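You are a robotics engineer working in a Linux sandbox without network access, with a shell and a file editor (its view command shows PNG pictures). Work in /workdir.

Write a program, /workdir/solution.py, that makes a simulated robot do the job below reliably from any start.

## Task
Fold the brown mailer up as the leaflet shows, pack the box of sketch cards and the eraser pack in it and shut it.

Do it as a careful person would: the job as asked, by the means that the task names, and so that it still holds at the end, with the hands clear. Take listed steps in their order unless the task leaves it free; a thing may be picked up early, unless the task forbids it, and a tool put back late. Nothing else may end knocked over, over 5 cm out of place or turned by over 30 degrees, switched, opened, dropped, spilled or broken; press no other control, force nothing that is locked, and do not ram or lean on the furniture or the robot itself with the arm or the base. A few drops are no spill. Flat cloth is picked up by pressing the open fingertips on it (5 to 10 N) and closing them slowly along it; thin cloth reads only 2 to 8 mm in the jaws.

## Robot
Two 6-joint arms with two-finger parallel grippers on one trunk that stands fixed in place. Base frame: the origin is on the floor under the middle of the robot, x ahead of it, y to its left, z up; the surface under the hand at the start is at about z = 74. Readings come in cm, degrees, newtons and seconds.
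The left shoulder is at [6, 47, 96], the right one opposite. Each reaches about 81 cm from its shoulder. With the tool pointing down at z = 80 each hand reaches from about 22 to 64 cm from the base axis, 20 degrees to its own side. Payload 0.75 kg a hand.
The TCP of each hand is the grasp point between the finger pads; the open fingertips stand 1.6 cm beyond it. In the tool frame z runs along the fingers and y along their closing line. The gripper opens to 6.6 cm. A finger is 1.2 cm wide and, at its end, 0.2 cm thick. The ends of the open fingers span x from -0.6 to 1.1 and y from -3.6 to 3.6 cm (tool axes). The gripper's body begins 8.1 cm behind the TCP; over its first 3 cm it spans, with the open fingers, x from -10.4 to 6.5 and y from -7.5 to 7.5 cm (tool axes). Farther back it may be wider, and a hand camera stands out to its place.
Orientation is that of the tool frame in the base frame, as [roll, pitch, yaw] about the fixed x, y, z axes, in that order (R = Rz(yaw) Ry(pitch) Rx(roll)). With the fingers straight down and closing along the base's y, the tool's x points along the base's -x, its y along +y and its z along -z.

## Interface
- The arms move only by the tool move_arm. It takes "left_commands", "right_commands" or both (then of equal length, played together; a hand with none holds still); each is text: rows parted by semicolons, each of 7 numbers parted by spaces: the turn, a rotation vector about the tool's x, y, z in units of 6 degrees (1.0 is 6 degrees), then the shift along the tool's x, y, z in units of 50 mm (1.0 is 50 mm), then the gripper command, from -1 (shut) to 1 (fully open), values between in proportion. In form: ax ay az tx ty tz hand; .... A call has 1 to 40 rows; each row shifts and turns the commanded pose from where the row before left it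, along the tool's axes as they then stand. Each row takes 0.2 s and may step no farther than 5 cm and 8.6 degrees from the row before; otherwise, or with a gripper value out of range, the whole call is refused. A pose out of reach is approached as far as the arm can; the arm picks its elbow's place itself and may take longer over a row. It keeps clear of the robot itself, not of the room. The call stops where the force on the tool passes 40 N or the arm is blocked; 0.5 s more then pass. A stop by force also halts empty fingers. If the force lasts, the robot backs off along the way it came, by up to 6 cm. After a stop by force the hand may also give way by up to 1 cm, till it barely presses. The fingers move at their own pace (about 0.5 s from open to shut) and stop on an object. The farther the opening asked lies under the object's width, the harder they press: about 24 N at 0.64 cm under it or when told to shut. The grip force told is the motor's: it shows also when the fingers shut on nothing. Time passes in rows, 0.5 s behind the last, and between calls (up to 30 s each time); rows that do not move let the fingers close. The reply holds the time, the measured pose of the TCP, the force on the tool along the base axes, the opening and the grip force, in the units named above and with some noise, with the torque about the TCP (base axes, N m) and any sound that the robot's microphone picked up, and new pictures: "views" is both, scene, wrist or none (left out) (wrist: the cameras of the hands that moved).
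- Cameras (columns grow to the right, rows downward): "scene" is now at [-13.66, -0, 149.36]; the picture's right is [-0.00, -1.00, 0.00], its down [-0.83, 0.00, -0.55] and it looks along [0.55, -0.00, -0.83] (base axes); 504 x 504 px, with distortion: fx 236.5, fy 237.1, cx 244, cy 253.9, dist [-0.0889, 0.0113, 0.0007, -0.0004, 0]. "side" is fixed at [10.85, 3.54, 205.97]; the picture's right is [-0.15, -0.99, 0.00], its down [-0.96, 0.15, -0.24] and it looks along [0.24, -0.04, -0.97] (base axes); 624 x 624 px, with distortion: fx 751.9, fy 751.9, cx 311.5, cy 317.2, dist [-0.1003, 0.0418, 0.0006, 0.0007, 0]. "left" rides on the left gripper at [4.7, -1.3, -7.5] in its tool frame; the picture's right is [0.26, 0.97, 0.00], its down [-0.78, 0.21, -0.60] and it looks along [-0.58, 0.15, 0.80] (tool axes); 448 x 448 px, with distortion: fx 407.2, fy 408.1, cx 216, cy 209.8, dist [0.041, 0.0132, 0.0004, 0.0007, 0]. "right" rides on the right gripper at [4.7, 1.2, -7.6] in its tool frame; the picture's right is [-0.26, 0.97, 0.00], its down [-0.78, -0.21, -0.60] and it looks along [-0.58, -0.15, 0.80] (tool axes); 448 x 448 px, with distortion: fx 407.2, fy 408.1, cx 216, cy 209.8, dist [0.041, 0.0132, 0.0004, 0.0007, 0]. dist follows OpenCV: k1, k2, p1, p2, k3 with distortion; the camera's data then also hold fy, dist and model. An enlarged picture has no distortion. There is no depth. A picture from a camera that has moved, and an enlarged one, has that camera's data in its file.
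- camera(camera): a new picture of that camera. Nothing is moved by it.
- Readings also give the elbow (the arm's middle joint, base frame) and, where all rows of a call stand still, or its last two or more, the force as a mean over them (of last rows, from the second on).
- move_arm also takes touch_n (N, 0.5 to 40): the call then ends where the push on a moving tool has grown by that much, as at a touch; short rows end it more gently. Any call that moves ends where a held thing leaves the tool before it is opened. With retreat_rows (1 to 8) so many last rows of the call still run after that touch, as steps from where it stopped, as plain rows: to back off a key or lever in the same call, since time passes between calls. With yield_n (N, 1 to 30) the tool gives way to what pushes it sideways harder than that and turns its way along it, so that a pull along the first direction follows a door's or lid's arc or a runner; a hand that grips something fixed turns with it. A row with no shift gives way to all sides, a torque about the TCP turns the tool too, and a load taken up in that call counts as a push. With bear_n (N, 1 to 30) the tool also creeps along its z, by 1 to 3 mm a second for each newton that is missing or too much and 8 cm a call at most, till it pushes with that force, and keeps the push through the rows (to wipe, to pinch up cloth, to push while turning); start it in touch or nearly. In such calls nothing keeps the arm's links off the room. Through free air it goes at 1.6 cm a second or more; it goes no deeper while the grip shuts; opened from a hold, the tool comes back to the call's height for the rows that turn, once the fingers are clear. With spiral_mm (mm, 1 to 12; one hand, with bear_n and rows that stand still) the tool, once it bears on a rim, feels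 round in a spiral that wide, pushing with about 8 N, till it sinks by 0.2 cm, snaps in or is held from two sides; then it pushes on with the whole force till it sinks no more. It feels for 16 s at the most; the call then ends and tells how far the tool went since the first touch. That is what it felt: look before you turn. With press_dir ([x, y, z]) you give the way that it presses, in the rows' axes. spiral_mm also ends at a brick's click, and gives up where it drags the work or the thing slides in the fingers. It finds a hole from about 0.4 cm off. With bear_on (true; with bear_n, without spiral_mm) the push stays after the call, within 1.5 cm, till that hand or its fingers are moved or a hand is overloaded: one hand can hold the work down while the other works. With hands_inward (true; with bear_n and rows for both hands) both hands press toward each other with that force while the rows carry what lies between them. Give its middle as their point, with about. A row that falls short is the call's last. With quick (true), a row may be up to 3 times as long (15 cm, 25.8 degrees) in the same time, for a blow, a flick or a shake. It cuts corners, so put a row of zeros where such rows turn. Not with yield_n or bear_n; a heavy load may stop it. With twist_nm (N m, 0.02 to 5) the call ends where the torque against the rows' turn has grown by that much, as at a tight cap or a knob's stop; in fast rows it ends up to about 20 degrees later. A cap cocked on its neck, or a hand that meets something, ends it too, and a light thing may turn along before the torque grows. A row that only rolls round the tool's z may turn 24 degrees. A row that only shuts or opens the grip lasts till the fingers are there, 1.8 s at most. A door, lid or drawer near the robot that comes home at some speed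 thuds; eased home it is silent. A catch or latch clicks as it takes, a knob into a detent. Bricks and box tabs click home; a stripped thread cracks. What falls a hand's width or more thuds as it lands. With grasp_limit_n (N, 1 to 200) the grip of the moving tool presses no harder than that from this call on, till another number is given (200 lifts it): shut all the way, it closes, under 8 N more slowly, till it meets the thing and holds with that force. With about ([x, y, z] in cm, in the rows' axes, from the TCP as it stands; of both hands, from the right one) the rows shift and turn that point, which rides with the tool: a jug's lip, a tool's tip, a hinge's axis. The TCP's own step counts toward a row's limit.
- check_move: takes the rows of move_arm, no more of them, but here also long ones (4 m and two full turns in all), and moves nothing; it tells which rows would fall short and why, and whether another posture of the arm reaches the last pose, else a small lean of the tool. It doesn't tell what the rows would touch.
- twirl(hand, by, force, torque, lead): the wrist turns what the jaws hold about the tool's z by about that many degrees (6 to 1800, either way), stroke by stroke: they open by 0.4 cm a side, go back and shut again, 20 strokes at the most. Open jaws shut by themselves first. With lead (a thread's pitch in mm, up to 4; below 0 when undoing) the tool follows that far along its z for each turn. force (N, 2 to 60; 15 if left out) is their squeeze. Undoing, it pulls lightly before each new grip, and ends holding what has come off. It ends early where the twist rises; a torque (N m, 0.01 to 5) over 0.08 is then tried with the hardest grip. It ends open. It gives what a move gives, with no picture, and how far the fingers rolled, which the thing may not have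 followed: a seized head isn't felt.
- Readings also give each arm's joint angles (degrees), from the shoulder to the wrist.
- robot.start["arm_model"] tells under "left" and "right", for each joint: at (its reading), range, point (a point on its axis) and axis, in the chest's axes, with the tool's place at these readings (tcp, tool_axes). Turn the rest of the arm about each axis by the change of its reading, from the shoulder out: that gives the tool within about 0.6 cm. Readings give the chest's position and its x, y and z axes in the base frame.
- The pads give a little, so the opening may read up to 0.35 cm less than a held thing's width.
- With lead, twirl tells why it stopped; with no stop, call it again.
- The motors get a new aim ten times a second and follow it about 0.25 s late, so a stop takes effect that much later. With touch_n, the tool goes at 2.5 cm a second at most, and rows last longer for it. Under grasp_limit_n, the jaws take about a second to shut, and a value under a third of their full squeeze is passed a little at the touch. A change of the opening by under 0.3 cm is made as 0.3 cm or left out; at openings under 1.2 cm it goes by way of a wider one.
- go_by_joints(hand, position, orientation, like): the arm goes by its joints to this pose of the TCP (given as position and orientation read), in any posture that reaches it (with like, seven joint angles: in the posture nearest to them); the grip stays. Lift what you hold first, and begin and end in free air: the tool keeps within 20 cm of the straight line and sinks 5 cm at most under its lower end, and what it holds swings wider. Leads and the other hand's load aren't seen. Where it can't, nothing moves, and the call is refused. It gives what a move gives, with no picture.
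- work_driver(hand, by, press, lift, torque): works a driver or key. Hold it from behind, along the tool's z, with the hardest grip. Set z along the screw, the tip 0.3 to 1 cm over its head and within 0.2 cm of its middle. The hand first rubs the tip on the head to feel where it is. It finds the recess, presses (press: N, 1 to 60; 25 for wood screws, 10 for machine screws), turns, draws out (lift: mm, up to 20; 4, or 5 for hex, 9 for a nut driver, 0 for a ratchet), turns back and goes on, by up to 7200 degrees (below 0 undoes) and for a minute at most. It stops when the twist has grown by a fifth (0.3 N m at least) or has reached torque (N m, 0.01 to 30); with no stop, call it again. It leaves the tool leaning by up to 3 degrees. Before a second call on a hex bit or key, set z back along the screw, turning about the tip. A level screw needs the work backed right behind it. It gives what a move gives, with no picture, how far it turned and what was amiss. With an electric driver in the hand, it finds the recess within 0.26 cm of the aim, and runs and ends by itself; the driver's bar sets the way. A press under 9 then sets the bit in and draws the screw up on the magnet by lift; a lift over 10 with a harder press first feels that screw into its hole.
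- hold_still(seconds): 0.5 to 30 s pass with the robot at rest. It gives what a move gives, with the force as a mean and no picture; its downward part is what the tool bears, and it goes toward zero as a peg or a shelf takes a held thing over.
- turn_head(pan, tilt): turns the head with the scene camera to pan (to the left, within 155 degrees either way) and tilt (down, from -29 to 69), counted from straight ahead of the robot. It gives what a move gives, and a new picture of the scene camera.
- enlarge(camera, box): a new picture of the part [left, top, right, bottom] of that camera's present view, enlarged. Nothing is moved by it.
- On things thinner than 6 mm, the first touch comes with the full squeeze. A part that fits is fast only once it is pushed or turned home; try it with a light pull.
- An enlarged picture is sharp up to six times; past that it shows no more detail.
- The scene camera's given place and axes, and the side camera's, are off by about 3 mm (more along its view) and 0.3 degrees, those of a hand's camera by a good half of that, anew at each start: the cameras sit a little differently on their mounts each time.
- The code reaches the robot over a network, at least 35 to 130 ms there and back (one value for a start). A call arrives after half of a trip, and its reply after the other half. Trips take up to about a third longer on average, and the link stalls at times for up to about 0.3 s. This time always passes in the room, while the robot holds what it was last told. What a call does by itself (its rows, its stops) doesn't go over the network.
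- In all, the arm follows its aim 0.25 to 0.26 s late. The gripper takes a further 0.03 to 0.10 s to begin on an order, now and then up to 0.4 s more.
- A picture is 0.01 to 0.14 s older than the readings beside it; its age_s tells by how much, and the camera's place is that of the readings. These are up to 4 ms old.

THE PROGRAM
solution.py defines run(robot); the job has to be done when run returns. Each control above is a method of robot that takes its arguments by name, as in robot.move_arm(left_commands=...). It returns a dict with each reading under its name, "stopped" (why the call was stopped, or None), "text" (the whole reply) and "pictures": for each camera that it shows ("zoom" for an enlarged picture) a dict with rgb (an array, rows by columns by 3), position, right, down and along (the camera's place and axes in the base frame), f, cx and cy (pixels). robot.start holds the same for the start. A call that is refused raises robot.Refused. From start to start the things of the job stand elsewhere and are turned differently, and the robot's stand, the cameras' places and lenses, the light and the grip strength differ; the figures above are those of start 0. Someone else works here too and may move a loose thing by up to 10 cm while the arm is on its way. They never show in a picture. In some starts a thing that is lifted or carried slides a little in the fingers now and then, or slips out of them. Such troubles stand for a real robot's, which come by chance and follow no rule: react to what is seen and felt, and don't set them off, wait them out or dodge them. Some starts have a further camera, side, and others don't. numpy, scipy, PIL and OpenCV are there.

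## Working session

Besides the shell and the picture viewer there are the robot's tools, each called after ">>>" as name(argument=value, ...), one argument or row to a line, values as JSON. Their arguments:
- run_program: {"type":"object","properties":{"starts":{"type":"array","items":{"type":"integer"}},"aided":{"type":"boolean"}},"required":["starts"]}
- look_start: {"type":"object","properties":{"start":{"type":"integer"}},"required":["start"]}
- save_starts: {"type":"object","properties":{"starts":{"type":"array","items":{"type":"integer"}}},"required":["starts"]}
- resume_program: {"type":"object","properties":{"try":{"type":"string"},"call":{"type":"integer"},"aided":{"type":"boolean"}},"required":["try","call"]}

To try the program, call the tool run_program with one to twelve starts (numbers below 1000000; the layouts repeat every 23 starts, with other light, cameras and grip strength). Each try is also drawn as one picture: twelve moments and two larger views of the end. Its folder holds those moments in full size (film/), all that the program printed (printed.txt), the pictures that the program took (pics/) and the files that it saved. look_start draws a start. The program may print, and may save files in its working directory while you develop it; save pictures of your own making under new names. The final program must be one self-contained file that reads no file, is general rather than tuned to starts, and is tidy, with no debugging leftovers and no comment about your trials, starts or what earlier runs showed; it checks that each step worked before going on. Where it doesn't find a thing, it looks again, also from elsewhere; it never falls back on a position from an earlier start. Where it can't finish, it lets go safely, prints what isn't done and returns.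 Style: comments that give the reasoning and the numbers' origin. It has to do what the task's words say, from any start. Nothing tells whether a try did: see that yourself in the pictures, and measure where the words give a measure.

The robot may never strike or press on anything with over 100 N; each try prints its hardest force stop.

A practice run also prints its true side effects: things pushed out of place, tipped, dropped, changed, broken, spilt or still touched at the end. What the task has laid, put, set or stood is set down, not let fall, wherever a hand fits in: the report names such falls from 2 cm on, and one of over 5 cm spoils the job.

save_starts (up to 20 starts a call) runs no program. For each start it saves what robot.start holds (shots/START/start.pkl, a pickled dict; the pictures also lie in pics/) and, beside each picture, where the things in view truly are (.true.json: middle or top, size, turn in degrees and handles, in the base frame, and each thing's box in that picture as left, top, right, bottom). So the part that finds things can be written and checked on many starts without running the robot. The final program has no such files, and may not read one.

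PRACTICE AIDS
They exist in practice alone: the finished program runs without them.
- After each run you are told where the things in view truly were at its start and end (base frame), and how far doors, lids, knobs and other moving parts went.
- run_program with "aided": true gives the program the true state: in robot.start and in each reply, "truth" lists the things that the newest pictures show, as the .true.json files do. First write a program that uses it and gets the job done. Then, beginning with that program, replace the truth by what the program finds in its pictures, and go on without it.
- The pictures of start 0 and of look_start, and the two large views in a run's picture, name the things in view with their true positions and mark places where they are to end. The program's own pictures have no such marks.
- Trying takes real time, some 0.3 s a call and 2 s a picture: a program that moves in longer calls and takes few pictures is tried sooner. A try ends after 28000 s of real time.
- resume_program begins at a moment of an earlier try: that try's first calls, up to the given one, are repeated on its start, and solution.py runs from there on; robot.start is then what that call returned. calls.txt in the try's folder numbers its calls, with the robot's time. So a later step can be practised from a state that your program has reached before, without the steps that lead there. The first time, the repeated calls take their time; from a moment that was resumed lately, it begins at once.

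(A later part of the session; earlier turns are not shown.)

```bash
cd /workdir; ls; wc -l solution.py; python3 -m py_compile solution.py && echo ok; tail -60 solution.py
```

```text
dev
pics
runs
shots
solution.py
src
src_v1
start0
2120 solution.py
ok
        self.until(packed, step)

    def shut(self):
        def wings_held():
            return self.angles["lid"] > 18 and min(self.angles["wing", s] for s in SIDES) > 65

        def flap_inside():
            u, _, w = folded("tuck", self.angles, 27.3, 0)      # its tip
            return u > -HALF_U - 0.6 and w < 4.8

        def step():
            if flap_inside():
                self.press_again(RIGHT)
            elif wings_held():
                self.bring(SHUTTING_PLACE)
                # Beyond 62 degrees the flap can no longer swing in over the front wall.
                (self.raise_lid if self.angles["lid"] > 62 else self.tuck_in)(RIGHT)
            elif self.angles["tuck"] < 35:
                self.bring(self.station(WORK_X))
                self.bend_flap(RIGHT)
            else:
                if norm(self.M[:3, 3] - SHUTTING_PLACE[:3, 3]) > 2:
                    self.bring(self.station(WORK_X))
                self.wings_in(SHUTTING_PLACE)

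        self.until(lambda: self.angles["lid"] > 87 and flap_inside(), step,
                   ["lid", "tuck"] + [("wing", s) for s in SIDES], tries=9)

    def prepare(self):
        self.calibrate()
        self.survey()
        # The work stays on the robot's middle line, or right of it where the easel stands near.
        self.lane = float(np.clip(self.easel_y - 34, -5.5, 0))
        self.first_x = float(np.clip(self.M[0, 3] + 1, 32.5, 34))       # the flat lid must stop short of the leaflet

    def stages(self):
        """The things are first taken out of the way: they lie where the hands have to work."""
        items = make_items()
        return ([("finding the mailer", self.prepare)]
                + [("setting %s aside" % item.name, partial(self.clear_away, item)) for item in items]
                + [("standing the back wall up", lambda: self.stand_wall("back", self.first_x, 35.5)),
                   ("standing the front wall up", lambda: self.stand_wall("front", WORK_X, WORK_X))]
                + [("folding the %s ears in" % NAME[s], partial(self.fold_ears, s)) for s in SIDES]
                + [("rolling the %s wall in" % NAME[s], partial(self.lock_side, s)) for s in SIDES]
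                + [("packing %s" % item.name, partial(self.pack_item, item)) for item in items]
                + [("shutting the lid", self.shut)])


def run(robot):
    job = Job(robot)
    stages = job.stages()
    for k, (_, stage) in enumerate(stages):
        try:
            stage()
        except Exception as trouble:        # whatever it is, the hands have to let go and get clear
                job.withdraw()
            print("Stopped, as %s. Not done: %s." % (trouble, "; ".join(what for what, _ in stages[k:])))
            return
    print("The mailer is folded, packed and shut.")
```

>>> run_program(
  starts=[12,13,14,15,16,17],
)

```text
start 12: the program ran to its end; ended at 938 s after 358 calls; force stops 0; side effects: none; picture: runs/093_start12/film.png
truly, at the start (base frame, cm): brown mailer middle [29.9, 4.0, 74.1], turned -110.0 degrees; box of sketch cards middle [41.5, -21.9, 74.9], turned 179.0 degrees; brown mailer inside top [30.3, 3.9, 74.3], turned -110.0 degrees; eraser pack middle [49.4, 18.5, 74.9], turned 56.0 degrees; brown mailer left outer wall middle [34.0, 15.3, 74.1], turned to -0.0 degrees (shut 90.0, open 0.0); brown mailer left wall top middle [35.0, 18.1, 74.1], turned to 0.0 degrees (shut 90.0, open 0.0); brown mailer right back ear middle [33.9, -9.7, 74.1], turned to 0.0 degrees (shut 90.0, open 0.0); brown mailer left front ear middle [25.9, 17.8, 74.1], turned to -0.0 degrees (shut 90.0, open 0.0); brown mailer left inner wall middle [36.0, 20.9, 74.1], turned to 0.0 degrees (shut 90.0, open 0.0); brown mailer right lid wing middle [42.6, -11.3, 74.1], turned to 0.0 degrees (shut 90.0, open 0.0); brown mailer right wall top middle [24.8, -10.1, 74.1], turned to 0.0 degrees (shut 90.0, open 0.0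); brown mailer right outer wall middle [25.8, -7.3, 74.1], turned to -0.0 degrees (shut 90.0, open 0.0); brown mailer right inner wall middle [23.8, -12.8, 74.1], turned to 0.0 degrees (shut 90.0, open 0.0); brown mailer left back ear middle [41.7, 12.1, 74.1], turned to 0.0 degrees (shut 90.0, open 0.0); brown mailer front wall middle [21.9, 6.9, 74.1], turned to 0.0 degrees (shut 90.0, open 0.0); brown mailer back wall middle [38.0, 1.1, 74.1], turned to -0.0 degrees (shut 90.0, open 0.0)
truly, at the end (base frame, cm): brown mailer middle [48.0, -0.9, 74.1], turned -88.0 degrees; box of sketch cards middle [48.4, -3.7, 75.2], turned -177.0 degrees; brown mailer inside top [48.4, -0.9, 74.3], turned -88.0 degrees; eraser pack middle [47.6, 2.8, 75.2], turned 1.0 degrees; board clip middle [40.8, 44.5, 77.9], turned -90.0 degrees; drawing board middle [48.0, 48.5, 82.2], turned -90.0 degrees; brown mailer right wall top middle [48.3, -9.9, 79.5], turned to 87.7 degrees (shut 90.0, open 0.0); brown mailer right front ear middle [44.9, -10.0, 76.7], turned to 89.5 degrees (shut 90.0, open 0.0); stump cup middle [29.0, 51.0, 77.0], turned -80.0 degrees; brown mailer left wall top middle [47.7, 8.1, 79.5], turned to 88.3 degrees (shut 90.0, open 0.0); brown mailer right outer wall middle [48.3, -10.2, 76.8], turned to 89.5 degrees (shut 90.0, open 0.0); brown mailer right lid wing middle [48.2, -9.1, 77.3], turned to 88.8 degrees (shut 90.0, open 0.0); brown mailer right inner wall middle [48.2, -9.5, 76.9], turned to 91.5 degrees (shut 90.0, open 0.0); brown mailer left front ear middle [44.4, 8.0, 76.7], turned to 89.5 degrees (shut 90.0, open 0.0); board clip middle [40.8, 52.5, 77.9], turned -90.0 degrees; board holder middle [44.0, 48.5, 76.0], turned -90.0 degrees
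truly, parts that move: brown mailer left outer wall turns from 90 (shut) to 0 (open) degrees: -0 at the start, -0 to 90.6 on the way, 90.1 at the end; brown mailer left wall top turns from 90 (shut) to 0 (open) degrees: 0 at the start, 0 to 98.6 on the way, 88.3 at the end; brown mailer right back ear turns from 90 (shut) to 0 (open) degrees: 0 at the start, -47.7 to 172 on the way, 89.5 at the end; brown mailer left front ear turns from 90 (shut) to 0 (open) degrees: -0 at the start, -46.8 to 172 on the way, 89.5 at the end; brown mailer left inner wall turns from 90 (shut) to 0 (open) degrees: 0 at the start, 0 to 111.3 on the way, 91.6 at the end; brown mailer right lid wing turns from 90 (shut) to 0 (open) degrees: 0 at the start, 0 to 88.8 on the way, 88.8 at the end; brown mailer right wall top turns from 90 (shut) to 0 (open) degrees: 0 at the start, 0 to 98.9 on the way, 87.7 at the end; brown mailer right outer wall turns from 90 (shut) to 0 (open) degrees: -0 at the start, -0 to 90.5 on the way, 89.5 at the end
Looking again, as a move was cut short: stopped in row 14 (right hand): the held thing left the tool; the commanded pose is now the measured one.
The mailer is folded, packed and shut.

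start 13: the program ran to its end; ended at 994 s after 359 calls; force stops 0; side effects: none; picture: runs/093_start13/film.png
truly, at the start (base frame, cm): brown mailer middle [33.4, -4.3, 74.1], turned -72.0 degrees; box of sketch cards middle [55.8, -30.4, 74.9], turned 37.0 degrees; brown mailer inside top [33.7, -4.2, 74.3], turned -72.0 degrees; eraser pack middle [52.6, 17.7, 74.9], turned -23.0 degrees; brown mailer left back ear middle [37.7, 9.3, 74.1], turned to 0.0 degrees (shut 90.0, open 0.0); brown mailer left outer wall middle [29.6, 7.1, 74.1], turned to -0.0 degrees (shut 90.0, open 0.0); brown mailer left wall top middle [28.7, 9.9, 74.1], turned to 0.0 degrees (shut 90.0, open 0.0); brown mailer left inner wall middle [27.7, 12.7, 74.1], turned to 0.0 degrees (shut 90.0, open 0.0); brown mailer right wall top middle [38.0, -18.6, 74.1], turned to 0.0 degrees (shut 90.0, open 0.0); brown mailer right outer wall middle [37.1, -15.7, 74.1], turned to -0.0 degrees (shut 90.0, open 0.0); brown mailer right inner wall middle [39.0, -21.3, 74.1], turned to 0.0 degrees (shut 90.0, open 0.0); brown mailer left lid wing middle [46.4, 10.6, 74.1], turned to 0.0 degrees (shut 90.0, open 0.0); brown mailer left front ear middle [21.7, 4.0, 74.1], turned to -0.0 degrees (shut 90.0, open 0.0); brown mailer right back ear middle [45.0, -12.7, 74.1], turned to 0.0 degrees (shut 90.0, open 0.0); brown mailer right front ear middle [29.0, -18.0, 74.1], turned to -0.0 degrees (shut 90.0, open 0.0); brown mailer back wall middle [41.5, -1.6, 74.1], turned to -0.0 degrees (shut 90.0, open 0.0)
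truly, at the end (base frame, cm): brown mailer middle [48.2, -1.6, 74.1], turned -90.0 degrees; box of sketch cards middle [49.0, -4.2, 75.2], turned 0.0 degrees; brown mailer inside top [48.6, -1.6, 74.3], turned -90.0 degrees; eraser pack middle [48.3, 2.2, 75.2], turned 180.0 degrees; board clip middle [45.8, 34.5, 77.9], turned -90.0 degrees; stump cup middle [34.0, 41.0, 77.0], turned -80.0 degrees; drawing board middle [53.0, 38.5, 82.2], turned -90.0 degrees; board clip middle [45.8, 42.5, 77.9], turned -90.0 degrees; brown mailer right wall top middle [48.2, -10.6, 79.5], turned to 87.8 degrees (shut 90.0, open 0.0); brown mailer right front ear middle [44.8, -10.6, 76.7], turned to 89.5 degrees (shut 90.0, open 0.0); board holder middle [49.0, 38.5, 76.0], turned -90.0 degrees; brown mailer left wall top middle [48.3, 7.4, 79.5], turned to 87.2 degrees (shut 90.0, open 0.0); brown mailer right outer wall middle [48.2, -11.0, 76.8], turned to 89.5 degrees (shut 90.0, open 0.0); brown mailer right lid wing middle [48.2, -9.9, 77.3], turned to 88.8 degrees (shut 90.0, open 0.0); brown mailer right inner wall middle [48.2, -10.3, 76.9], turned to 91.4 degrees (shut 90.0, open 0.0); brown mailer left front ear middle [44.9, 7.4, 76.7], turned to 89.5 degrees (shut 90.0, open 0.0)
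truly, parts that move: brown mailer left back ear turns from 90 (shut) to 0 (open) degrees: 0 at the start, -48 to 172 on the way, 90 at the end; brown mailer left outer wall turns from 90 (shut) to 0 (open) degrees: -0 at the start, -0.1 to 90.5 on the way, 90.5 at the end; brown mailer left wall top turns from 90 (shut) to 0 (open) degrees: 0 at the start, 0 to 99.1 on the way, 87.2 at the end; brown mailer left inner wall turns from 90 (shut) to 0 (open) degrees: 0 at the start, 0 to 116.8 on the way, 92.4 at the end; brown mailer right wall top turns from 90 (shut) to 0 (open) degrees: 0 at the start, 0 to 99.1 on the way, 87.8 at the end; brown mailer right outer wall turns from 90 (shut) to 0 (open) degrees: -0 at the start, -0 to 90.5 on the way, 89.5 at the end; brown mailer right inner wall turns from 90 (shut) to 0 (open) degrees: 0 at the start, 0 to 108.5 on the way, 91.4 at the end; brown mailer left lid wing turns from 90 (shut) to 0 (open) degrees: 0 at the start, 0 to 88.6 on the way, 88.4 at the end
Looking again, as a hand has no hold of the board.
The mailer is folded, packed and shut.

start 14: the program ran to its end; ended at 907 s after 320 calls; force stops 0; side effects: none; picture: runs/093_start14/film.png
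truly, at the start (base frame, cm): brown mailer middle [30.4, -6.2, 74.1], turned -80.0 degrees; box of sketch cards middle [39.4, -34.7, 74.9], turned 90.0 degrees; brown mailer inside top [30.8, -6.2, 74.3], turned -80.0 degrees; eraser pack middle [39.8, 20.6, 74.9], turned -162.0 degrees; brown mailer right wall top middle [33.1, -21.0, 74.1], turned to 0.0 degrees (shut 90.0, open 0.0); brown mailer right inner wall middle [33.7, -23.9, 74.1], turned to 0.0 degrees (shut 90.0, open 0.0); brown mailer right outer wall middle [32.6, -18.0, 74.1], turned to -0.0 degrees (shut 90.0, open 0.0); brown mailer right back ear middle [40.8, -16.1, 74.1], turned to 0.0 degrees (shut 90.0, open 0.0); brown mailer right front ear middle [24.2, -19.2, 74.1], turned to -0.0 degrees (shut 90.0, open 0.0); brown mailer left back ear middle [36.6, 6.7, 74.1], turned to 0.0 degrees (shut 90.0, open 0.0); brown mailer right lid wing middle [49.1, -13.1, 74.1], turned to 0.0 degrees (shut 90.0, open 0.0); brown mailer left wall top middle [27.7, 8.5, 74.1], turned to 0.0 degrees (shut 90.0, open 0.0); brown mailer left outer wall middle [28.2, 5.6, 74.1], turned to -0.0 degrees (shut 90.0, open 0.0); brown mailer left inner wall middle [27.2, 11.4, 74.1], turned to 0.0 degrees (shut 90.0, open 0.0); brown mailer back wall middle [38.8, -4.7, 74.1], turned to -0.0 degrees (shut 90.0, open 0.0); brown mailer left lid wing middle [45.4, 6.8, 74.1], turned to 0.0 degrees (shut 90.0, open 0.0)
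truly, at the end (base frame, cm): brown mailer middle [48.7, -1.7, 74.1], turned -90.0 degrees; box of sketch cards middle [49.5, -4.1, 75.2], turned -180.0 degrees; brown mailer inside top [49.1, -1.7, 74.3], turned -90.0 degrees; eraser pack middle [48.3, 2.0, 75.2], turned -180.0 degrees; board clip middle [45.8, 34.5, 77.9], turned -90.0 degrees; stump cup middle [34.0, 41.0, 77.0], turned -80.0 degrees; drawing board middle [53.0, 38.5, 82.2], turned -90.0 degrees; board clip middle [45.8, 42.5, 77.9], turned -90.0 degrees; brown mailer right wall top middle [48.7, -10.7, 79.5], turned to 87.6 degrees (shut 90.0, open 0.0); board holder middle [49.0, 38.5, 76.0], turned -90.0 degrees; brown mailer right front ear middle [45.4, -10.7, 76.7], turned to 89.5 degrees (shut 90.0, open 0.0); brown mailer left wall top middle [48.7, 7.3, 79.5], turned to 87.5 degrees (shut 90.0, open 0.0); brown mailer right outer wall middle [48.7, -11.1, 76.8], turned to 89.5 degrees (shut 90.0, open 0.0); brown mailer left front ear middle [45.4, 7.3, 76.7], turned to 89.5 degrees (shut 90.0, open 0.0); brown mailer right lid wing middle [48.7, -9.9, 77.3], turned to 88.8 degrees (shut 90.0, open 0.0); brown mailer right inner wall middle [48.7, -10.3, 76.9], turned to 91.6 degrees (shut 90.0, open 0.0)
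truly, parts that move: brown mailer right wall top turns from 90 (shut) to 0 (open) degrees: 0 at the start, 0 to 99.5 on the way, 87.6 at the end; brown mailer right inner wall turns from 90 (shut) to 0 (open) degrees: 0 at the start, 0 to 110.4 on the way, 91.6 at the end; brown mailer right outer wall turns from 90 (shut) to 0 (open) degrees: -0 at the start, -0 to 90.5 on the way, 89.5 at the end; brown mailer right back ear turns from 90 (shut) to 0 (open) degrees: 0 at the start, -47.7 to 172 on the way, 89.5 at the end; brown mailer right front ear turns from 90 (shut) to 0 (open) degrees: -0 at the start, -45.7 to 172 on the way, 89.5 at the end; brown mailer left back ear turns from 90 (shut) to 0 (open) degrees: 0 at the start, -47.8 to 172 on the way, 89.5 at the end; brown mailer right lid wing turns from 90 (shut) to 0 (open) degrees: 0 at the start, 0 to 88.8 on the way, 88.8 at the end; brown mailer left wall top turns from 90 (shut) to 0 (open) degrees: 0 at the start, 0 to 98.3 on the way, 87.5 at the end
The mailer is folded, packed and shut.

start 15: the program ran to its end; ended at 901 s after 327 calls; force stops 0; side effects: none; picture: runs/093_start15/film.png
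truly, at the start (base frame, cm): brown mailer middle [30.1, 7.9, 74.1], turned -101.0 degrees; box of sketch cards middle [42.8, -18.2, 74.9], turned -68.0 degrees; brown mailer inside top [30.5, 7.8, 74.3], turned -101.0 degrees; eraser pack middle [51.3, 30.2, 74.9], turned -12.0 degrees; brown mailer left back ear middle [40.7, 17.6, 74.1], turned to 0.0 degrees (shut 90.0, open 0.0); brown mailer left wall top middle [33.1, 22.6, 74.1], turned to 0.0 degrees (shut 90.0, open 0.0); brown mailer left inner wall middle [33.6, 25.5, 74.1], turned to 0.0 degrees (shut 90.0, open 0.0); brown mailer left outer wall middle [32.5, 19.6, 74.1], turned to -0.0 degrees (shut 90.0, open 0.0); brown mailer left lid wing middle [48.9, 14.4, 74.1], turned to 0.0 degrees (shut 90.0, open 0.0); brown mailer back wall middle [38.5, 6.2, 74.1], turned to -0.0 degrees (shut 90.0, open 0.0); brown mailer left front ear middle [24.1, 20.9, 74.1], turned to -0.0 degrees (shut 90.0, open 0.0); board clip middle [40.8, 44.5, 77.9], turned -90.0 degrees; brown mailer lid middle [46.7, 4.5, 74.1], turned to -0.0 degrees (shut 90.0, open 0.0); drawing board middle [48.0, 48.5, 82.2], turned -90.0 degrees; brown mailer right inner wall middle [26.6, -9.7, 74.1], turned to 0.0 degrees (shut 90.0, open 0.0); brown mailer right wall top middle [27.2, -6.8, 74.1], turned to 0.0 degrees (shut 90.0, open 0.0)
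truly, at the end (base frame, cm): brown mailer middle [48.4, -0.9, 74.1], turned -89.0 degrees; box of sketch cards middle [49.4, -3.7, 75.2], turned 3.0 degrees; brown mailer inside top [48.8, -0.9, 74.3], turned -89.0 degrees; eraser pack middle [48.1, 2.7, 75.2], turned 0.0 degrees; board clip middle [40.8, 44.5, 77.9], turned -90.0 degrees; drawing board middle [48.0, 48.5, 82.2], turned -90.0 degrees; brown mailer right wall top middle [48.6, -9.9, 79.5], turned to 87.5 degrees (shut 90.0, open 0.0); brown mailer right front ear middle [45.3, -10.0, 76.7], turned to 89.5 degrees (shut 90.0, open 0.0); stump cup middle [29.0, 51.0, 77.0], turned -80.0 degrees; brown mailer left wall top middle [48.2, 8.1, 79.5], turned to 87.7 degrees (shut 90.0, open 0.0); board clip middle [40.8, 52.5, 77.9], turned -90.0 degrees; brown mailer right outer wall middle [48.6, -10.3, 76.8], turned to 89.5 degrees (shut 90.0, open 0.0); brown mailer left front ear middle [44.9, 8.0, 76.7], turned to 89.5 degrees (shut 90.0, open 0.0); brown mailer right lid wing middle [48.6, -9.1, 77.3], turned to 88.8 degrees (shut 90.0, open 0.0); brown mailer right inner wall middle [48.6, -9.5, 76.9], turned to 91.8 degrees (shut 90.0, open 0.0); board holder middle [44.0, 48.5, 76.0], turned -90.0 degrees
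truly, parts that move: brown mailer left back ear turns from 90 (shut) to 0 (open) degrees: 0 at the start, -47.4 to 172 on the way, 89.5 at the end; brown mailer left wall top turns from 90 (shut) to 0 (open) degrees: 0 at the start, 0 to 98.8 on the way, 87.7 at the end; brown mailer left inner wall turns from 90 (shut) to 0 (open) degrees: 0 at the start, 0 to 109 on the way, 91.7 at the end; brown mailer left outer wall turns from 90 (shut) to 0 (open) degrees: -0 at the start, -0 to 90.5 on the way, 89.5 at the end; brown mailer left lid wing turns from 90 (shut) to 0 (open) degrees: 0 at the start, -0.5 to 88.6 on the way, 88.5 at the end; brown mailer back wall turns from 90 (shut) to 0 (open) degrees: -0 at the start, -0 to 153.4 on the way, 90.8 at the end; brown mailer left front ear turns from 90 (shut) to 0 (open) degrees: -0 at the start, -45.5 to 172 on the way, 89.5 at the end; brown mailer lid turns from 90 (shut) to 0 (open) degrees: -0 at the start, -2 to 91.5 on the way, 91.5 at the end
The mailer is folded, packed and shut.

start 16: the program ran to its end; ended at 904 s after 325 calls; force stops 0; side effects: none; picture: runs/093_start16/film.png
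truly, at the start (base frame, cm): brown mailer middle [33.5, -5.2, 74.1], turned -69.0 degrees; box of sketch cards middle [55.8, -25.6, 74.9], turned -50.0 degrees; brown mailer inside top [33.9, -5.1, 74.3], turned -69.0 degrees; eraser pack middle [43.1, 23.3, 74.9], turned -3.0 degrees; brown mailer left back ear middle [37.1, 8.7, 74.1], turned to 0.0 degrees (shut 90.0, open 0.0); brown mailer left wall top middle [28.0, 8.8, 74.1], turned to 0.0 degrees (shut 90.0, open 0.0); brown mailer left outer wall middle [29.1, 6.0, 74.1], turned to -0.0 degrees (shut 90.0, open 0.0); brown mailer left inner wall middle [26.9, 11.5, 74.1], turned to 0.0 degrees (shut 90.0, open 0.0); brown mailer right wall top middle [39.0, -19.2, 74.1], turned to 0.0 degrees (shut 90.0, open 0.0); brown mailer right outer wall middle [37.9, -16.4, 74.1], turned to -0.0 degrees (shut 90.0, open 0.0); brown mailer right inner wall middle [40.0, -21.9, 74.1], turned to 0.0 degrees (shut 90.0, open 0.0); brown mailer right front ear middle [29.9, -19.1, 74.1], turned to -0.0 degrees (shut 90.0, open 0.0); brown mailer left lid wing middle [45.7, 10.5, 74.1], turned to 0.0 degrees (shut 90.0, open 0.0); brown mailer back wall middle [41.5, -2.1, 74.1], turned to -0.0 degrees (shut 90.0, open 0.0); brown mailer right back ear middle [45.6, -12.9, 74.1], turned to 0.0 degrees (shut 90.0, open 0.0); brown mailer left front ear middle [21.4, 2.5, 74.1], turned to -0.0 degrees (shut 90.0, open 0.0)
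truly, at the end (base frame, cm): brown mailer middle [48.2, -1.5, 74.1], turned -89.0 degrees; box of sketch cards middle [49.1, -4.4, 75.2], turned 1.0 degrees; brown mailer inside top [48.6, -1.5, 74.3], turned -89.0 degrees; eraser pack middle [47.8, 2.0, 75.2], turned 1.0 degrees; board clip middle [45.8, 34.5, 77.9], turned -90.0 degrees; stump cup middle [34.0, 41.0, 77.0], turned -80.0 degrees; drawing board middle [53.0, 38.5, 82.2], turned -90.0 degrees; board clip middle [45.8, 42.5, 77.9], turned -90.0 degrees; brown mailer right wall top middle [48.4, -10.6, 79.5], turned to 87.7 degrees (shut 90.0, open 0.0); brown mailer right front ear middle [45.1, -10.6, 76.7], turned to 89.5 degrees (shut 90.0, open 0.0); board holder middle [49.0, 38.5, 76.0], turned -90.0 degrees; brown mailer left wall top middle [48.0, 7.5, 79.5], turned to 87.7 degrees (shut 90.0, open 0.0); brown mailer right outer wall middle [48.4, -10.9, 76.8], turned to 89.5 degrees (shut 90.0, open 0.0); brown mailer right lid wing middle [48.4, -9.8, 77.3], turned to 88.8 degrees (shut 90.0, open 0.0); brown mailer right inner wall middle [48.4, -10.2, 76.9], turned to 91.5 degrees (shut 90.0, open 0.0); brown mailer left front ear middle [44.7, 7.4, 76.7], turned to 89.5 degrees (shut 90.0, open 0.0)
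truly, parts that move: brown mailer left back ear turns from 90 (shut) to 0 (open) degrees: 0 at the start, -48 to 172 on the way, 89.5 at the end; brown mailer left wall top turns from 90 (shut) to 0 (open) degrees: 0 at the start, 0 to 98.7 on the way, 87.7 at the end; brown mailer left outer wall turns from 90 (shut) to 0 (open) degrees: -0 at the start, -0 to 90.5 on the way, 89.5 at the end; brown mailer left inner wall turns from 90 (shut) to 0 (open) degrees: 0 at the start, 0 to 112 on the way, 91.6 at the end; brown mailer right wall top turns from 90 (shut) to 0 (open) degrees: 0 at the start, 0 to 99.3 on the way, 87.7 at the end; brown mailer right outer wall turns from 90 (shut) to 0 (open) degrees: -0 at the start, -0 to 90.5 on the way, 89.5 at the end; brown mailer right inner wall turns from 90 (shut) to 0 (open) degrees: 0 at the start, 0 to 110 on the way, 91.5 at the end; brown mailer right front ear turns from 90 (shut) to 0 (open) degrees: -0 at the start, -45.7 to 172 on the way, 89.5 at the end
The mailer is folded, packed and shut.

start 17: the program ran to its end; ended at 1008 s after 356 calls; force stops 1, the hardest at 40 N; side effects: none; picture: runs/093_start17/film.png
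truly, at the start (base frame, cm): brown mailer middle [35.6, 6.8, 74.1], turned -124.0 degrees; box of sketch cards middle [53.8, -23.6, 74.9], turned -82.0 degrees; brown mailer inside top [35.9, 6.6, 74.3], turned -124.0 degrees; eraser pack middle [61.5, 15.2, 74.9], turned 134.0 degrees; pencil ledge middle [26.5, 63.0, 75.1], turned -90.0 degrees; easel base middle [40.5, 65.0, 75.0], turned -90.0 degrees; cross rail middle [32.5, 89.5, 76.2], turned -90.0 degrees; easel side middle [47.5, 85.5, 82.1], turned -90.0 degrees; cross rail middle [37.5, 89.5, 76.2], turned -90.0 degrees; slotted rack middle [42.5, 89.5, 74.9], turned -90.0 degrees; brown mailer right back ear middle [36.1, -7.5, 74.1], turned to 0.0 degrees (shut 90.0, open 0.0); brown mailer right inner wall middle [25.6, -8.0, 74.1], turned to 0.0 degrees (shut 90.0, open 0.0); easel side middle [47.5, 93.5, 82.1], turned -90.0 degrees; brown mailer right wall top middle [27.2, -5.6, 74.1], turned to 0.0 degrees (shut 90.0, open 0.0); brown mailer right outer wall middle [28.9, -3.1, 74.1], turned to -0.0 degrees (shut 90.0, open 0.0); brown mailer right lid wing middle [44.1, -11.2, 74.1], turned to 0.0 degrees (shut 90.0, open 0.0)
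truly, at the end (base frame, cm): brown mailer middle [48.6, -1.1, 74.1], turned -89.0 degrees; box of sketch cards middle [49.6, -3.8, 75.2], turned 1.0 degrees; brown mailer inside top [49.0, -1.1, 74.3], turned -89.0 degrees; eraser pack middle [48.6, 2.6, 75.2], turned 1.0 degrees; board clip middle [45.8, 34.5, 77.9], turned -90.0 degrees; stump cup middle [34.0, 41.0, 77.0], turned -80.0 degrees; drawing board middle [53.0, 38.5, 82.2], turned -90.0 degrees; board clip middle [45.8, 42.5, 77.9], turned -90.0 degrees; brown mailer right wall top middle [48.7, -10.1, 79.5], turned to 87.6 degrees (shut 90.0, open 0.0); board holder middle [49.0, 38.5, 76.0], turned -90.0 degrees; brown mailer right front ear middle [45.3, -10.2, 76.7], turned to 89.5 degrees (shut 90.0, open 0.0); brown mailer left wall top middle [48.5, 7.9, 79.5], turned to 88.0 degrees (shut 90.0, open 0.0); brown mailer right outer wall middle [48.7, -10.5, 76.8], turned to 89.5 degrees (shut 90.0, open 0.0); brown mailer left front ear middle [45.1, 7.9, 76.7], turned to 89.5 degrees (shut 90.0, open 0.0); brown mailer right lid wing middle [48.7, -9.4, 77.3], turned to 88.8 degrees (shut 90.0, open 0.0); brown mailer right inner wall middle [48.6, -9.8, 76.9], turned to 91.6 degrees (shut 90.0, open 0.0)
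truly, parts that move: brown mailer right back ear turns from 90 (shut) to 0 (open) degrees: 0 at the start, -48 to 172 on the way, 89.5 at the end; brown mailer right inner wall turns from 90 (shut) to 0 (open) degrees: 0 at the start, 0 to 114.3 on the way, 91.6 at the end; brown mailer right wall top turns from 90 (shut) to 0 (open) degrees: 0 at the start, 0 to 99.1 on the way, 87.6 at the end; brown mailer right outer wall turns from 90 (shut) to 0 (open) degrees: -0 at the start, -0 to 90.6 on the way, 89.5 at the end; brown mailer right lid wing turns from 90 (shut) to 0 (open) degrees: 0 at the start, -1 to 88.8 on the way, 88.8 at the end; brown mailer left front ear turns from 90 (shut) to 0 (open) degrees: -0 at the start, -46.1 to 172 on the way, 89.5 at the end; brown mailer left wall top turns from 90 (shut) to 0 (open) degrees: 0 at the start, 0 to 99.3 on the way, 88 at the end; brown mailer left inner wall turns from 90 (shut) to 0 (open) degrees: 0 at the start, 0 to 113 on the way, 91.6 at the end
Looking again, as a move was cut short: stopped in row 1 (right hand): the force on the tool passed its limit at 40 N (the readings are from after the stop); the commanded pose is now the measured one.
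Looking again, as the left hand did not get where it was meant to.
The mailer is folded, packed and shut.
```

View /workdir/runs/093_start12/film.png

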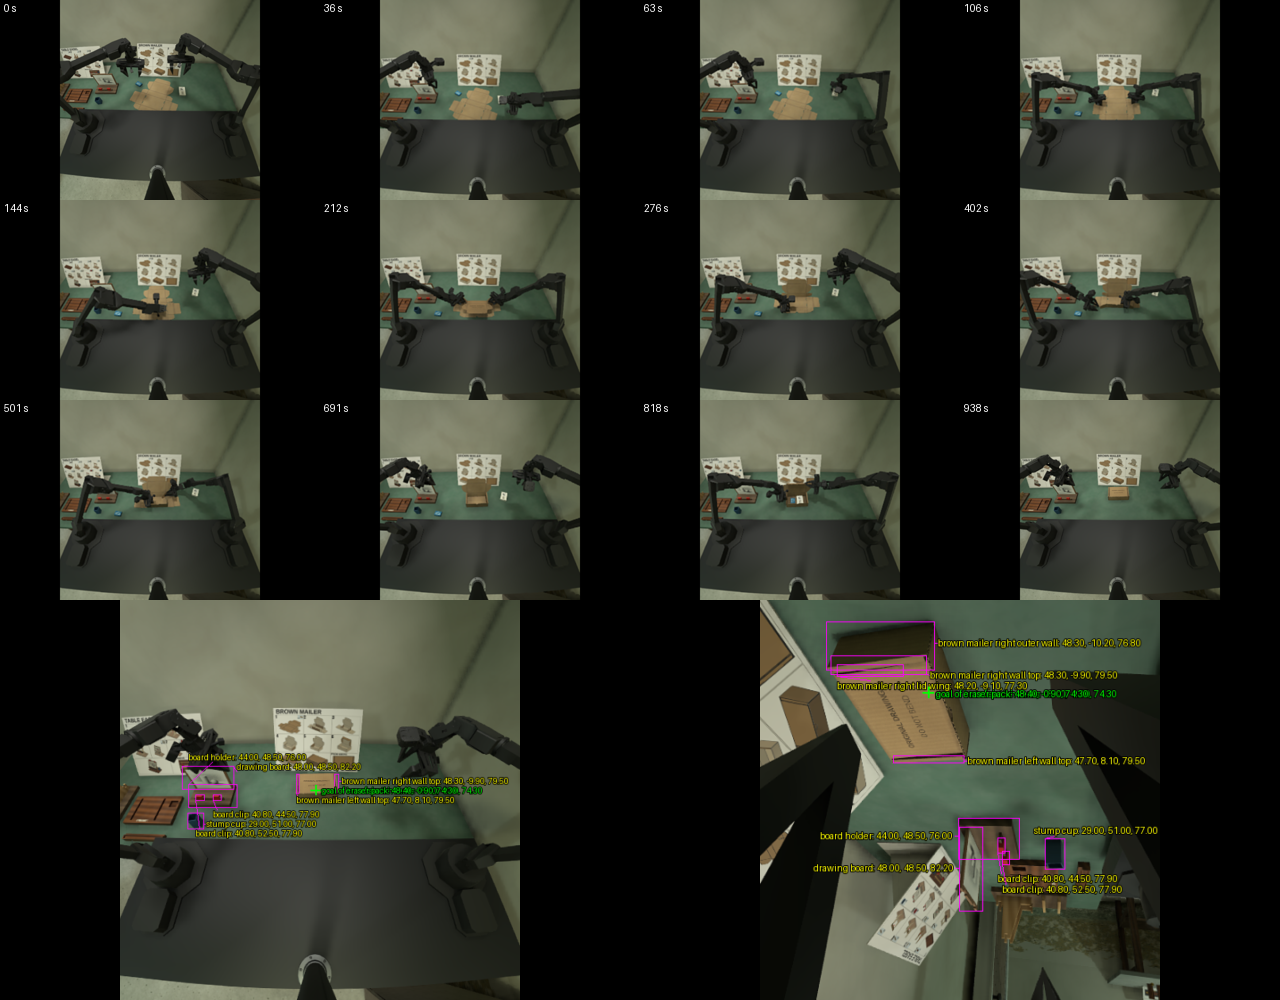

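```bash
cd /workdir/runs/093_start17; ls; ls film; grep -n -i "stop\|force" calls.txt | head -20; head -5 calls.txt | cut -c1-300
```

```text
calls.txt
film
film.png
pics
printed.txt
solution.py
00_0s.png
01_36s.png
02_64s.png
03_112s.png
04_149s.png
05_225s.png
06_294s.png
07_413s.png
08_527s.png
09_742s.png
10_869s.png
11_1008s.png
1 0.8 s move_arm
2 4.8 s move_arm
3 5.6 s go_by_joints
4 6.5 s go_by_joints
5 7.6 s turn_head
```

```bash
cd /workdir/runs; ls 093_start17/pics | tr '\n' ' ' | cut -c1-6000; echo; awk '{printf "%s:%s:%s ", $1,$2,substr($4,1,4)}' 093_start17/calls.txt
```

```text
000_left.json 000_left.png 000_right.json 000_right.png 000_scene.json 000_scene.png 000_side.json 000_side.png 006_scene.json 006_scene.png 007_zoom.json 007_zoom.png 008_zoom.json 008_zoom.png 009_left.json 009_left.png 010_left.json 010_left.png 012_left.json 012_left.png 013_left.json 013_left.png 014_left.json 014_left.png 016_left.json 016_left.png 018_right.json 018_right.png 020_right.json 020_right.png 021_right.json 021_right.png 023_right.json 023_right.png 024_right.json 024_right.png 026_right.json 026_right.png 028_zoom.json 028_zoom.png 030_zoom.json 030_zoom.png 031_zoom.json 031_zoom.png 032_zoom.json 032_zoom.png 035_zoom.json 035_zoom.png 036_right.json 036_right.png 046_zoom.json 046_zoom.png 048_zoom.json 048_zoom.png 049_zoom.json 049_zoom.png 050_zoom.json 050_zoom.png 051_zoom.json 051_zoom.png 054_zoom.json 054_zoom.png 055_left.json 055_left.png 060_zoom.json 060_zoom.png 061_zoom.json 061_zoom.png 062_zoom.json 062_zoom.png 065_zoom.json 065_zoom.png 066_left.json 066_left.png 076_zoom.json 076_zoom.png 077_zoom.json 077_zoom.png 078_zoom.json 078_zoom.png 081_zoom.json 081_zoom.png 087_zoom.json 087_zoom.png 090_zoom.json 090_zoom.png 096_zoom.json 096_zoom.png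 098_zoom.json 098_zoom.png 110_zoom.json 110_zoom.png 126_zoom.json 126_zoom.png 129_zoom.json 129_zoom.png 134_zoom.json 134_zoom.png 137_zoom.json 137_zoom.png 147_zoom.json 147_zoom.png 150_zoom.json 150_zoom.png 155_zoom.json 155_zoom.png 158_zoom.json 158_zoom.png 168_zoom.json 168_zoom.png 183_zoom.json 183_zoom.png 187_zoom.json 187_zoom.png 197_zoom.json 197_zoom.png 199_zoom.json 199_zoom.png 201_zoom.json 201_zoom.png 210_zoom.json 210_zoom.png 229_zoom.json 229_zoom.png 237_zoom.json 237_zoom.png 239_zoom.json 239_zoom.png 241_zoom.json 241_zoom.png 250_zoom.json 250_zoom.png 259_zoom.json 259_zoom.png 263_zoom.json 263_zoom.png 273_zoom.json 273_zoom.png 275_zoom.json 275_zoom.png 291_zoom.json 291_zoom.png 295_zoom.json 295_zoom.png 305_zoom.json 305_zoom.png 307_zoom.json 307_zoom.png 323_zoom.json 323_zoom.png 324_zoom.json 324_zoom.png 325_zoom.json 325_zoom.png 327_zoom.json 327_zoom.png 328_right.json 328_right.png 334_zoom.json 334_zoom.png 339_zoom.json 339_zoom.png 340_zoom.json 340_zoom.png 341_zoom.json 341_zoom.png 342_zoom.json 342_zoom.png 343_zoom.json 343_zoom.png 346_zoom.json 346_zoom.png 347_left.json 347_left.png 353_zoom.json 353_zoom.png 358_zoom.json 358_zoom.png 359_zoom.json 359_zoom.png 360_zoom.json 360_zoom.png 363_zoom.json 363_zoom.png 374_zoom.json 374_zoom.png 377_zoom.json 377_zoom.png 388_zoom.json 388_zoom.png 390_zoom.json 390_zoom.png 396_zoom.json 396_zoom.png 406_zoom.json 406_zoom.png 

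1:0.8:move 2:4.8:move 3:5.6:go_b 4:6.5:go_b 5:7.6:turn 6:7.8:enla 7:8.1:enla 8:11.9:move 9:14.8:move 10:17.1:move 11:19.6:move 12:22.4:move 13:24.9:move 14:27.3:move 15:30.9:move 16:33.7:move 17:36.1:move 18:38.4:move 19:41.2:move 20:43.7:move 21:46.1:move 22:46.2:enla 23:47.5:enla 24:47.7:enla 25:47.9:enla 26:57.4:move 27:57.5:enla 28:57.9:came 29:60.1:move 30:61.8:move 31:63.9:move 32:68.9:move 33:70.5:move 34:72.2:move 35:75.5:move 36:75.6:enla 37:76.4:enla 38:76.6:enla 39:77.3:enla 40:77.4:enla 41:87.2:move 42:87.4:enla 43:87.8:came 44:90.8:move 45:93.9:move 46:97.3:move 47:97.5:enla 48:98.3:enla 49:98.5:enla 50:104.8:move 51:104.9:enla 52:105.2:came 53:107.7:move 54:109.3:move 55:112.2:move 56:117.1:move 57:118.8:move 58:120.5:move 59:123.1:move 60:123.3:enla 61:124.0:enla 62:124.2:enla 63:131.0:move 64:131.1:enla 65:133.1:move 66:137.0:move 67:140.7:move 68:144.4:move 69:144.5:enla 70:148.7:move 71:148.9:enla 72:150.8:move 73:152.2:move 74:153.7:move 75:157.4:move 76:157.6:enla 77:165.5:move 78:165.6:enla 79:167.7:move 80:171.0:move 81:173.3:move 82:178.6:move 83:179.8:move 84:182.3:move 85:186.4:move 86:193.7:move 87:193.8:enla 88:196.0:move 89:203.9:move 90:210.8:move 91:212.8:move 92:216.1:move 93:217.0:move 94:221.3:move 95:225.2:move 96:230.8:hold 97:235.4:move 98:237.2:move 99:239.9:move 100:240.0:enla 101:250.0:move 102:250.2:enla 103:252.0:move 104:253.5:move 105:255.2:move 106:258.9:move 107:259.0:enla 108:266.9:move 109:267.0:enla 110:269.1:move 111:270.8:move 112:272.3:move 113:279.2:move 114:293.8:hold 115:298.9:move 116:300.4:move 117:303.3:move 118:303.4:enla 119:312.6:move 120:312.8:enla 121:314.6:move 122:317.0:move 123:318.4:move 124:322.1:move 125:322.2:enla 126:329.8:move 127:330.0:enla 128:332.1:move 129:335.1:move 130:337.4:move 131:342.7:move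 132:344.0:move 133:346.4:move 134:350.3:move 135:357.4:move 136:357.6:enla 137:359.7:move 138:365.2:move 139:372.1:move 140:374.2:move 141:377.5:move 142:378.4:move 143:382.6:move 144:386.5:move 145:392.1:hold 146:396.6:move 147:398.4:move 148:401.1:move 149:401.2:enla 150:413.3:move 151:417.4:move 152:417.5:enla 153:419.7:move 154:421.4:move 155:422.8:move 156:429.2:move 157:443.9:hold 158:449.0:move 159:450.5:move 160:453.2:move 161:453.4:enla 162:461.6:move 163:461.7:enla 164:463.6:move 165:463.8:enla 166:473.2:move 167:474.9:move 168:480.0:move 169:481.9:move 170:483.6:move 171:486.1:move 172:488.9:move 173:489.1:enla 174:493.5:move 175:495.4:move 176:500.3:move 177:502.7:move 178:503.6:move 179:504.9:move 180:506.5:move 181:509.6:move 182:512.0:move 183:513.5:move 184:515.2:move 185:518.2:move 186:520.3:move 187:525.8:move 188:526.7:go_b 189:527.6:go_b 190:527.7:enla 191:540.5:move 192:541.6:move 193:543.3:move 194:546.3:move 195:549.0:move 196:554.5:move 197:554.7:enla 198:565.7:move 199:565.9:enla 200:568.0:move 201:568.2:enla 202:573.2:move 203:574.9:move 204:579.6:move 205:581.6:move 206:583.3:move 207:585.8:move 208:588.4:move 209:588.6:enla 210:592.7:move 211:594.6:move 212:599.6:move 213:601.5:move 214:603.1:move 215:606.2:move 216:609.0:move 217:613.1:move 218:613.2:enla 219:624.7:move 220:626.7:move 221:626.9:enla 222:628.6:move 223:630.5:move 224:631.9:move 225:633.8:move 226:635.9:move 227:639.5:move 228:642.5:move 229:643.7:move 230:646.6:move 231:646.8:enla 232:653.0:move 233:653.1:enla 234:655.2:move 235:660.9:move 236:667.2:move 237:670.8:move 238:673.7:move 239:675.9:move 240:676.9:move 241:678.1:move 242:679.9:move 243:682.2:move 244:683.5:move 245:684.8:move 246:687.8:move 247:691.5:move 248:691.6:enla 249:702.8:move 250:706.9:move 251:707.1:enla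 252:708.8:move 253:710.6:move 254:712.1:move 255:714.0:move 256:716.0:move 257:719.8:move 258:722.6:move 259:723.9:move 260:727.2:move 261:727.4:enla 262:734.0:move 263:734.1:enla 264:736.2:move 265:742.0:move 266:748.2:move 267:751.9:move 268:755.2:move 269:757.4:move 270:758.5:move 271:759.7:move 272:761.5:move 273:763.8:move 274:765.1:move 275:766.3:move 276:769.0:move 277:773.1:move 278:773.2:enla 279:775.6:enla 280:775.8:enla 281:780.6:move 282:780.9:enla 283:781.3:came 284:783.5:move 285:785.2:move 286:787.2:move 287:791.9:move 288:792.0:enla 289:797.8:move 290:799.4:move 291:801.1:move 292:804.4:move 293:804.5:enla 294:805.5:enla 295:805.7:enla 296:806.3:enla 297:806.5:enla 298:815.7:move 299:817.2:move 300:817.4:enla 301:817.7:came 302:819.9:move 303:821.6:move 304:824.7:move 305:829.5:move 306:829.7:enla 307:835.2:move 308:836.9:move 309:838.3:move 310:841.8:move 311:841.9:enla 312:842.9:enla 313:843.1:enla 314:852.5:move 315:857.3:move 316:857.5:enla 317:860.0:move 318:868.7:move 319:871.9:move 320:873.4:move 321:875.3:move 322:883.6:move 323:885.2:move 324:887.5:move 325:891.2:move 326:891.4:enla 327:904.0:move 328:906.5:move 329:906.6:enla 330:908.3:move 331:910.0:move 332:913.6:move 333:918.3:move 334:922.9:move 335:937.5:hold 336:938.4:move 337:939.7:move 338:942.6:move 339:942.7:enla 340:954.9:move 341:955.0:enla 342:956.8:move 343:960.8:move 344:968.5:move 345:970.7:move 346:970.9:enla 347:973.3:move 348:977.1:move 349:979.1:move 350:980.6:move 351:982.9:move 352:985.4:move 353:1000.0:hold 354:1003.8:move 355:1007.4:move 356:1007.6:enla 
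```

```bash
cd /workdir/runs; awk '{printf "%s:%s:%s ", $1,$2,substr($4,1,4)}' 093_start16/calls.txt
```

```text
1:0.9:move 2:4.6:move 3:5.4:go_b 4:6.2:go_b 5:7.4:turn 6:7.5:enla 7:7.7:enla 8:11.4:move 9:14.1:move 10:16.3:move 11:18.6:move 12:21.3:move 13:23.7:move 14:26.0:move 15:29.6:move 16:32.3:move 17:34.6:move 18:36.9:move 19:39.6:move 20:42.1:move 21:44.3:move 22:44.4:enla 23:45.4:enla 24:45.6:enla 25:45.7:enla 26:53.3:move 27:53.4:enla 28:53.6:came 29:55.8:move 30:57.4:move 31:59.4:move 32:63.8:move 33:65.4:move 34:67.8:move 35:71.0:move 36:71.1:enla 37:71.7:enla 38:71.9:enla 39:72.3:enla 40:72.5:enla 41:77.0:move 42:77.1:enla 43:77.4:came 44:79.5:move 45:81.2:move 46:83.1:move 47:88.0:move 48:89.5:move 49:91.1:move 50:93.7:move 51:93.8:enla 52:94.4:enla 53:98.3:move 54:99.9:move 55:99.9:enla 56:100.0:enla 57:101.9:move 58:107.4:move 59:107.5:enla 60:109.3:move 61:110.7:move 62:112.9:move 63:116.6:move 64:116.6:enla 65:124.3:move 66:124.4:enla 67:126.5:move 68:129.7:move 69:131.9:move 70:137.1:move 71:138.3:move 72:140.7:move 73:144.7:move 74:151.9:move 75:152.0:enla 76:154.1:move 77:161.9:move 78:168.8:move 79:170.9:move 80:174.1:move 81:174.9:move 82:179.1:move 83:182.9:move 84:188.5:hold 85:192.9:move 86:194.5:move 87:197.1:move 88:197.2:enla 89:207.4:move 90:207.4:enla 91:209.5:move 92:211.1:move 93:212.5:move 94:218.7:move 95:233.3:hold 96:238.4:move 97:240.2:move 98:243.2:move 99:243.3:enla 100:252.4:move 101:252.5:enla 102:254.3:move 103:256.5:move 104:257.9:move 105:261.6:move 106:261.6:enla 107:269.2:move 108:269.3:enla 109:271.3:move 110:274.3:move 111:276.5:move 112:281.7:move 113:282.9:move 114:285.3:move 115:289.1:move 116:296.2:move 117:296.2:enla 118:298.4:move 119:303.8:move 120:310.6:move 121:312.6:move 122:315.8:move 123:316.6:move 124:320.9:move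 125:324.7:move 126:330.2:hold 127:334.7:move 128:336.4:move 129:339.1:move 130:339.1:enla 131:351.3:move 132:355.3:move 133:355.4:enla 134:357.4:move 135:359.0:move 136:360.4:move 137:366.6:move 138:381.2:hold 139:386.3:move 140:387.7:move 141:390.3:move 142:390.4:enla 143:398.7:move 144:398.8:enla 145:400.8:move 146:400.9:enla 147:410.2:move 148:411.8:move 149:416.4:move 150:418.2:move 151:419.8:move 152:422.3:move 153:425.1:move 154:425.2:enla 155:429.3:move 156:431.2:move 157:436.1:move 158:437.9:move 159:440.1:move 160:442.5:move 161:445.5:move 162:449.1:move 163:449.2:enla 164:460.5:move 165:463.2:move 166:463.3:enla 167:465.3:move 168:465.4:enla 169:474.9:move 170:476.5:move 171:481.2:move 172:483.0:move 173:484.6:move 174:487.1:move 175:489.7:move 176:489.8:enla 177:493.9:move 178:495.7:move 179:500.5:move 180:502.3:move 181:504.3:move 182:507.1:move 183:509.9:move 184:514.0:move 185:514.0:enla 186:525.5:move 187:527.4:move 188:527.5:enla 189:529.1:move 190:530.8:move 191:532.2:move 192:534.0:move 193:536.1:move 194:539.7:move 195:542.5:move 196:543.7:move 197:546.5:move 198:546.6:enla 199:552.7:move 200:552.8:enla 201:555.0:move 202:560.6:move 203:567.0:move 204:570.0:move 205:573.3:move 206:575.4:move 207:576.9:move 208:577.9:move 209:579.7:move 210:581.9:move 211:583.1:move 212:584.3:move 213:587.3:move 214:590.9:move 215:591.0:enla 216:601.9:move 217:606.2:move 218:606.3:enla 219:607.9:move 220:609.7:move 221:611.1:move 222:612.9:move 223:615.0:move 224:618.7:move 225:621.5:move 226:622.6:move 227:626.1:move 228:626.2:enla 229:632.5:move 230:632.6:enla 231:634.6:move 232:640.3:move 233:646.7:move 234:649.7:move 235:652.8:move 236:654.9:move 237:656.0:move 238:657.0:move 239:658.8:move 240:661.0:move 241:662.2:move 242:664.2:move 243:666.8:move 244:670.8:move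 245:670.9:enla 246:673.3:enla 247:673.4:enla 248:678.2:move 249:678.2:enla 250:678.5:came 251:680.7:move 252:682.3:move 253:684.3:move 254:688.7:move 255:688.8:enla 256:694.4:move 257:696.0:move 258:697.6:move 259:700.6:move 260:700.7:enla 261:701.7:enla 262:701.8:enla 263:702.3:enla 264:707.8:move 265:709.2:move 266:709.3:enla 267:709.4:enla 268:711.2:move 269:715.3:move 270:715.4:enla 271:715.7:came 272:717.8:move 273:719.4:move 274:722.2:move 275:727.1:move 276:727.1:enla 277:732.6:move 278:734.2:move 279:735.6:move 280:739.0:move 281:739.1:enla 282:739.9:enla 283:740.0:enla 284:749.1:move 285:753.9:move 286:754.0:enla 287:756.4:move 288:763.7:move 289:765.1:move 290:766.9:move 291:775.1:move 292:776.5:move 293:778.5:move 294:782.1:move 295:782.2:enla 296:795.3:move 297:797.7:move 298:797.8:enla 299:799.4:move 300:801.0:move 301:804.6:move 302:809.3:move 303:813.8:move 304:828.5:hold 305:829.3:move 306:830.5:move 307:833.4:move 308:833.5:enla 309:851.4:move 310:851.5:enla 311:853.1:move 312:857.0:move 313:864.6:move 314:867.0:move 315:867.0:enla 316:869.6:move 317:872.8:move 318:875.3:move 319:876.7:move 320:878.9:move 321:881.5:move 322:896.1:hold 323:899.7:move 324:903.4:move 325:903.5:enla 
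```

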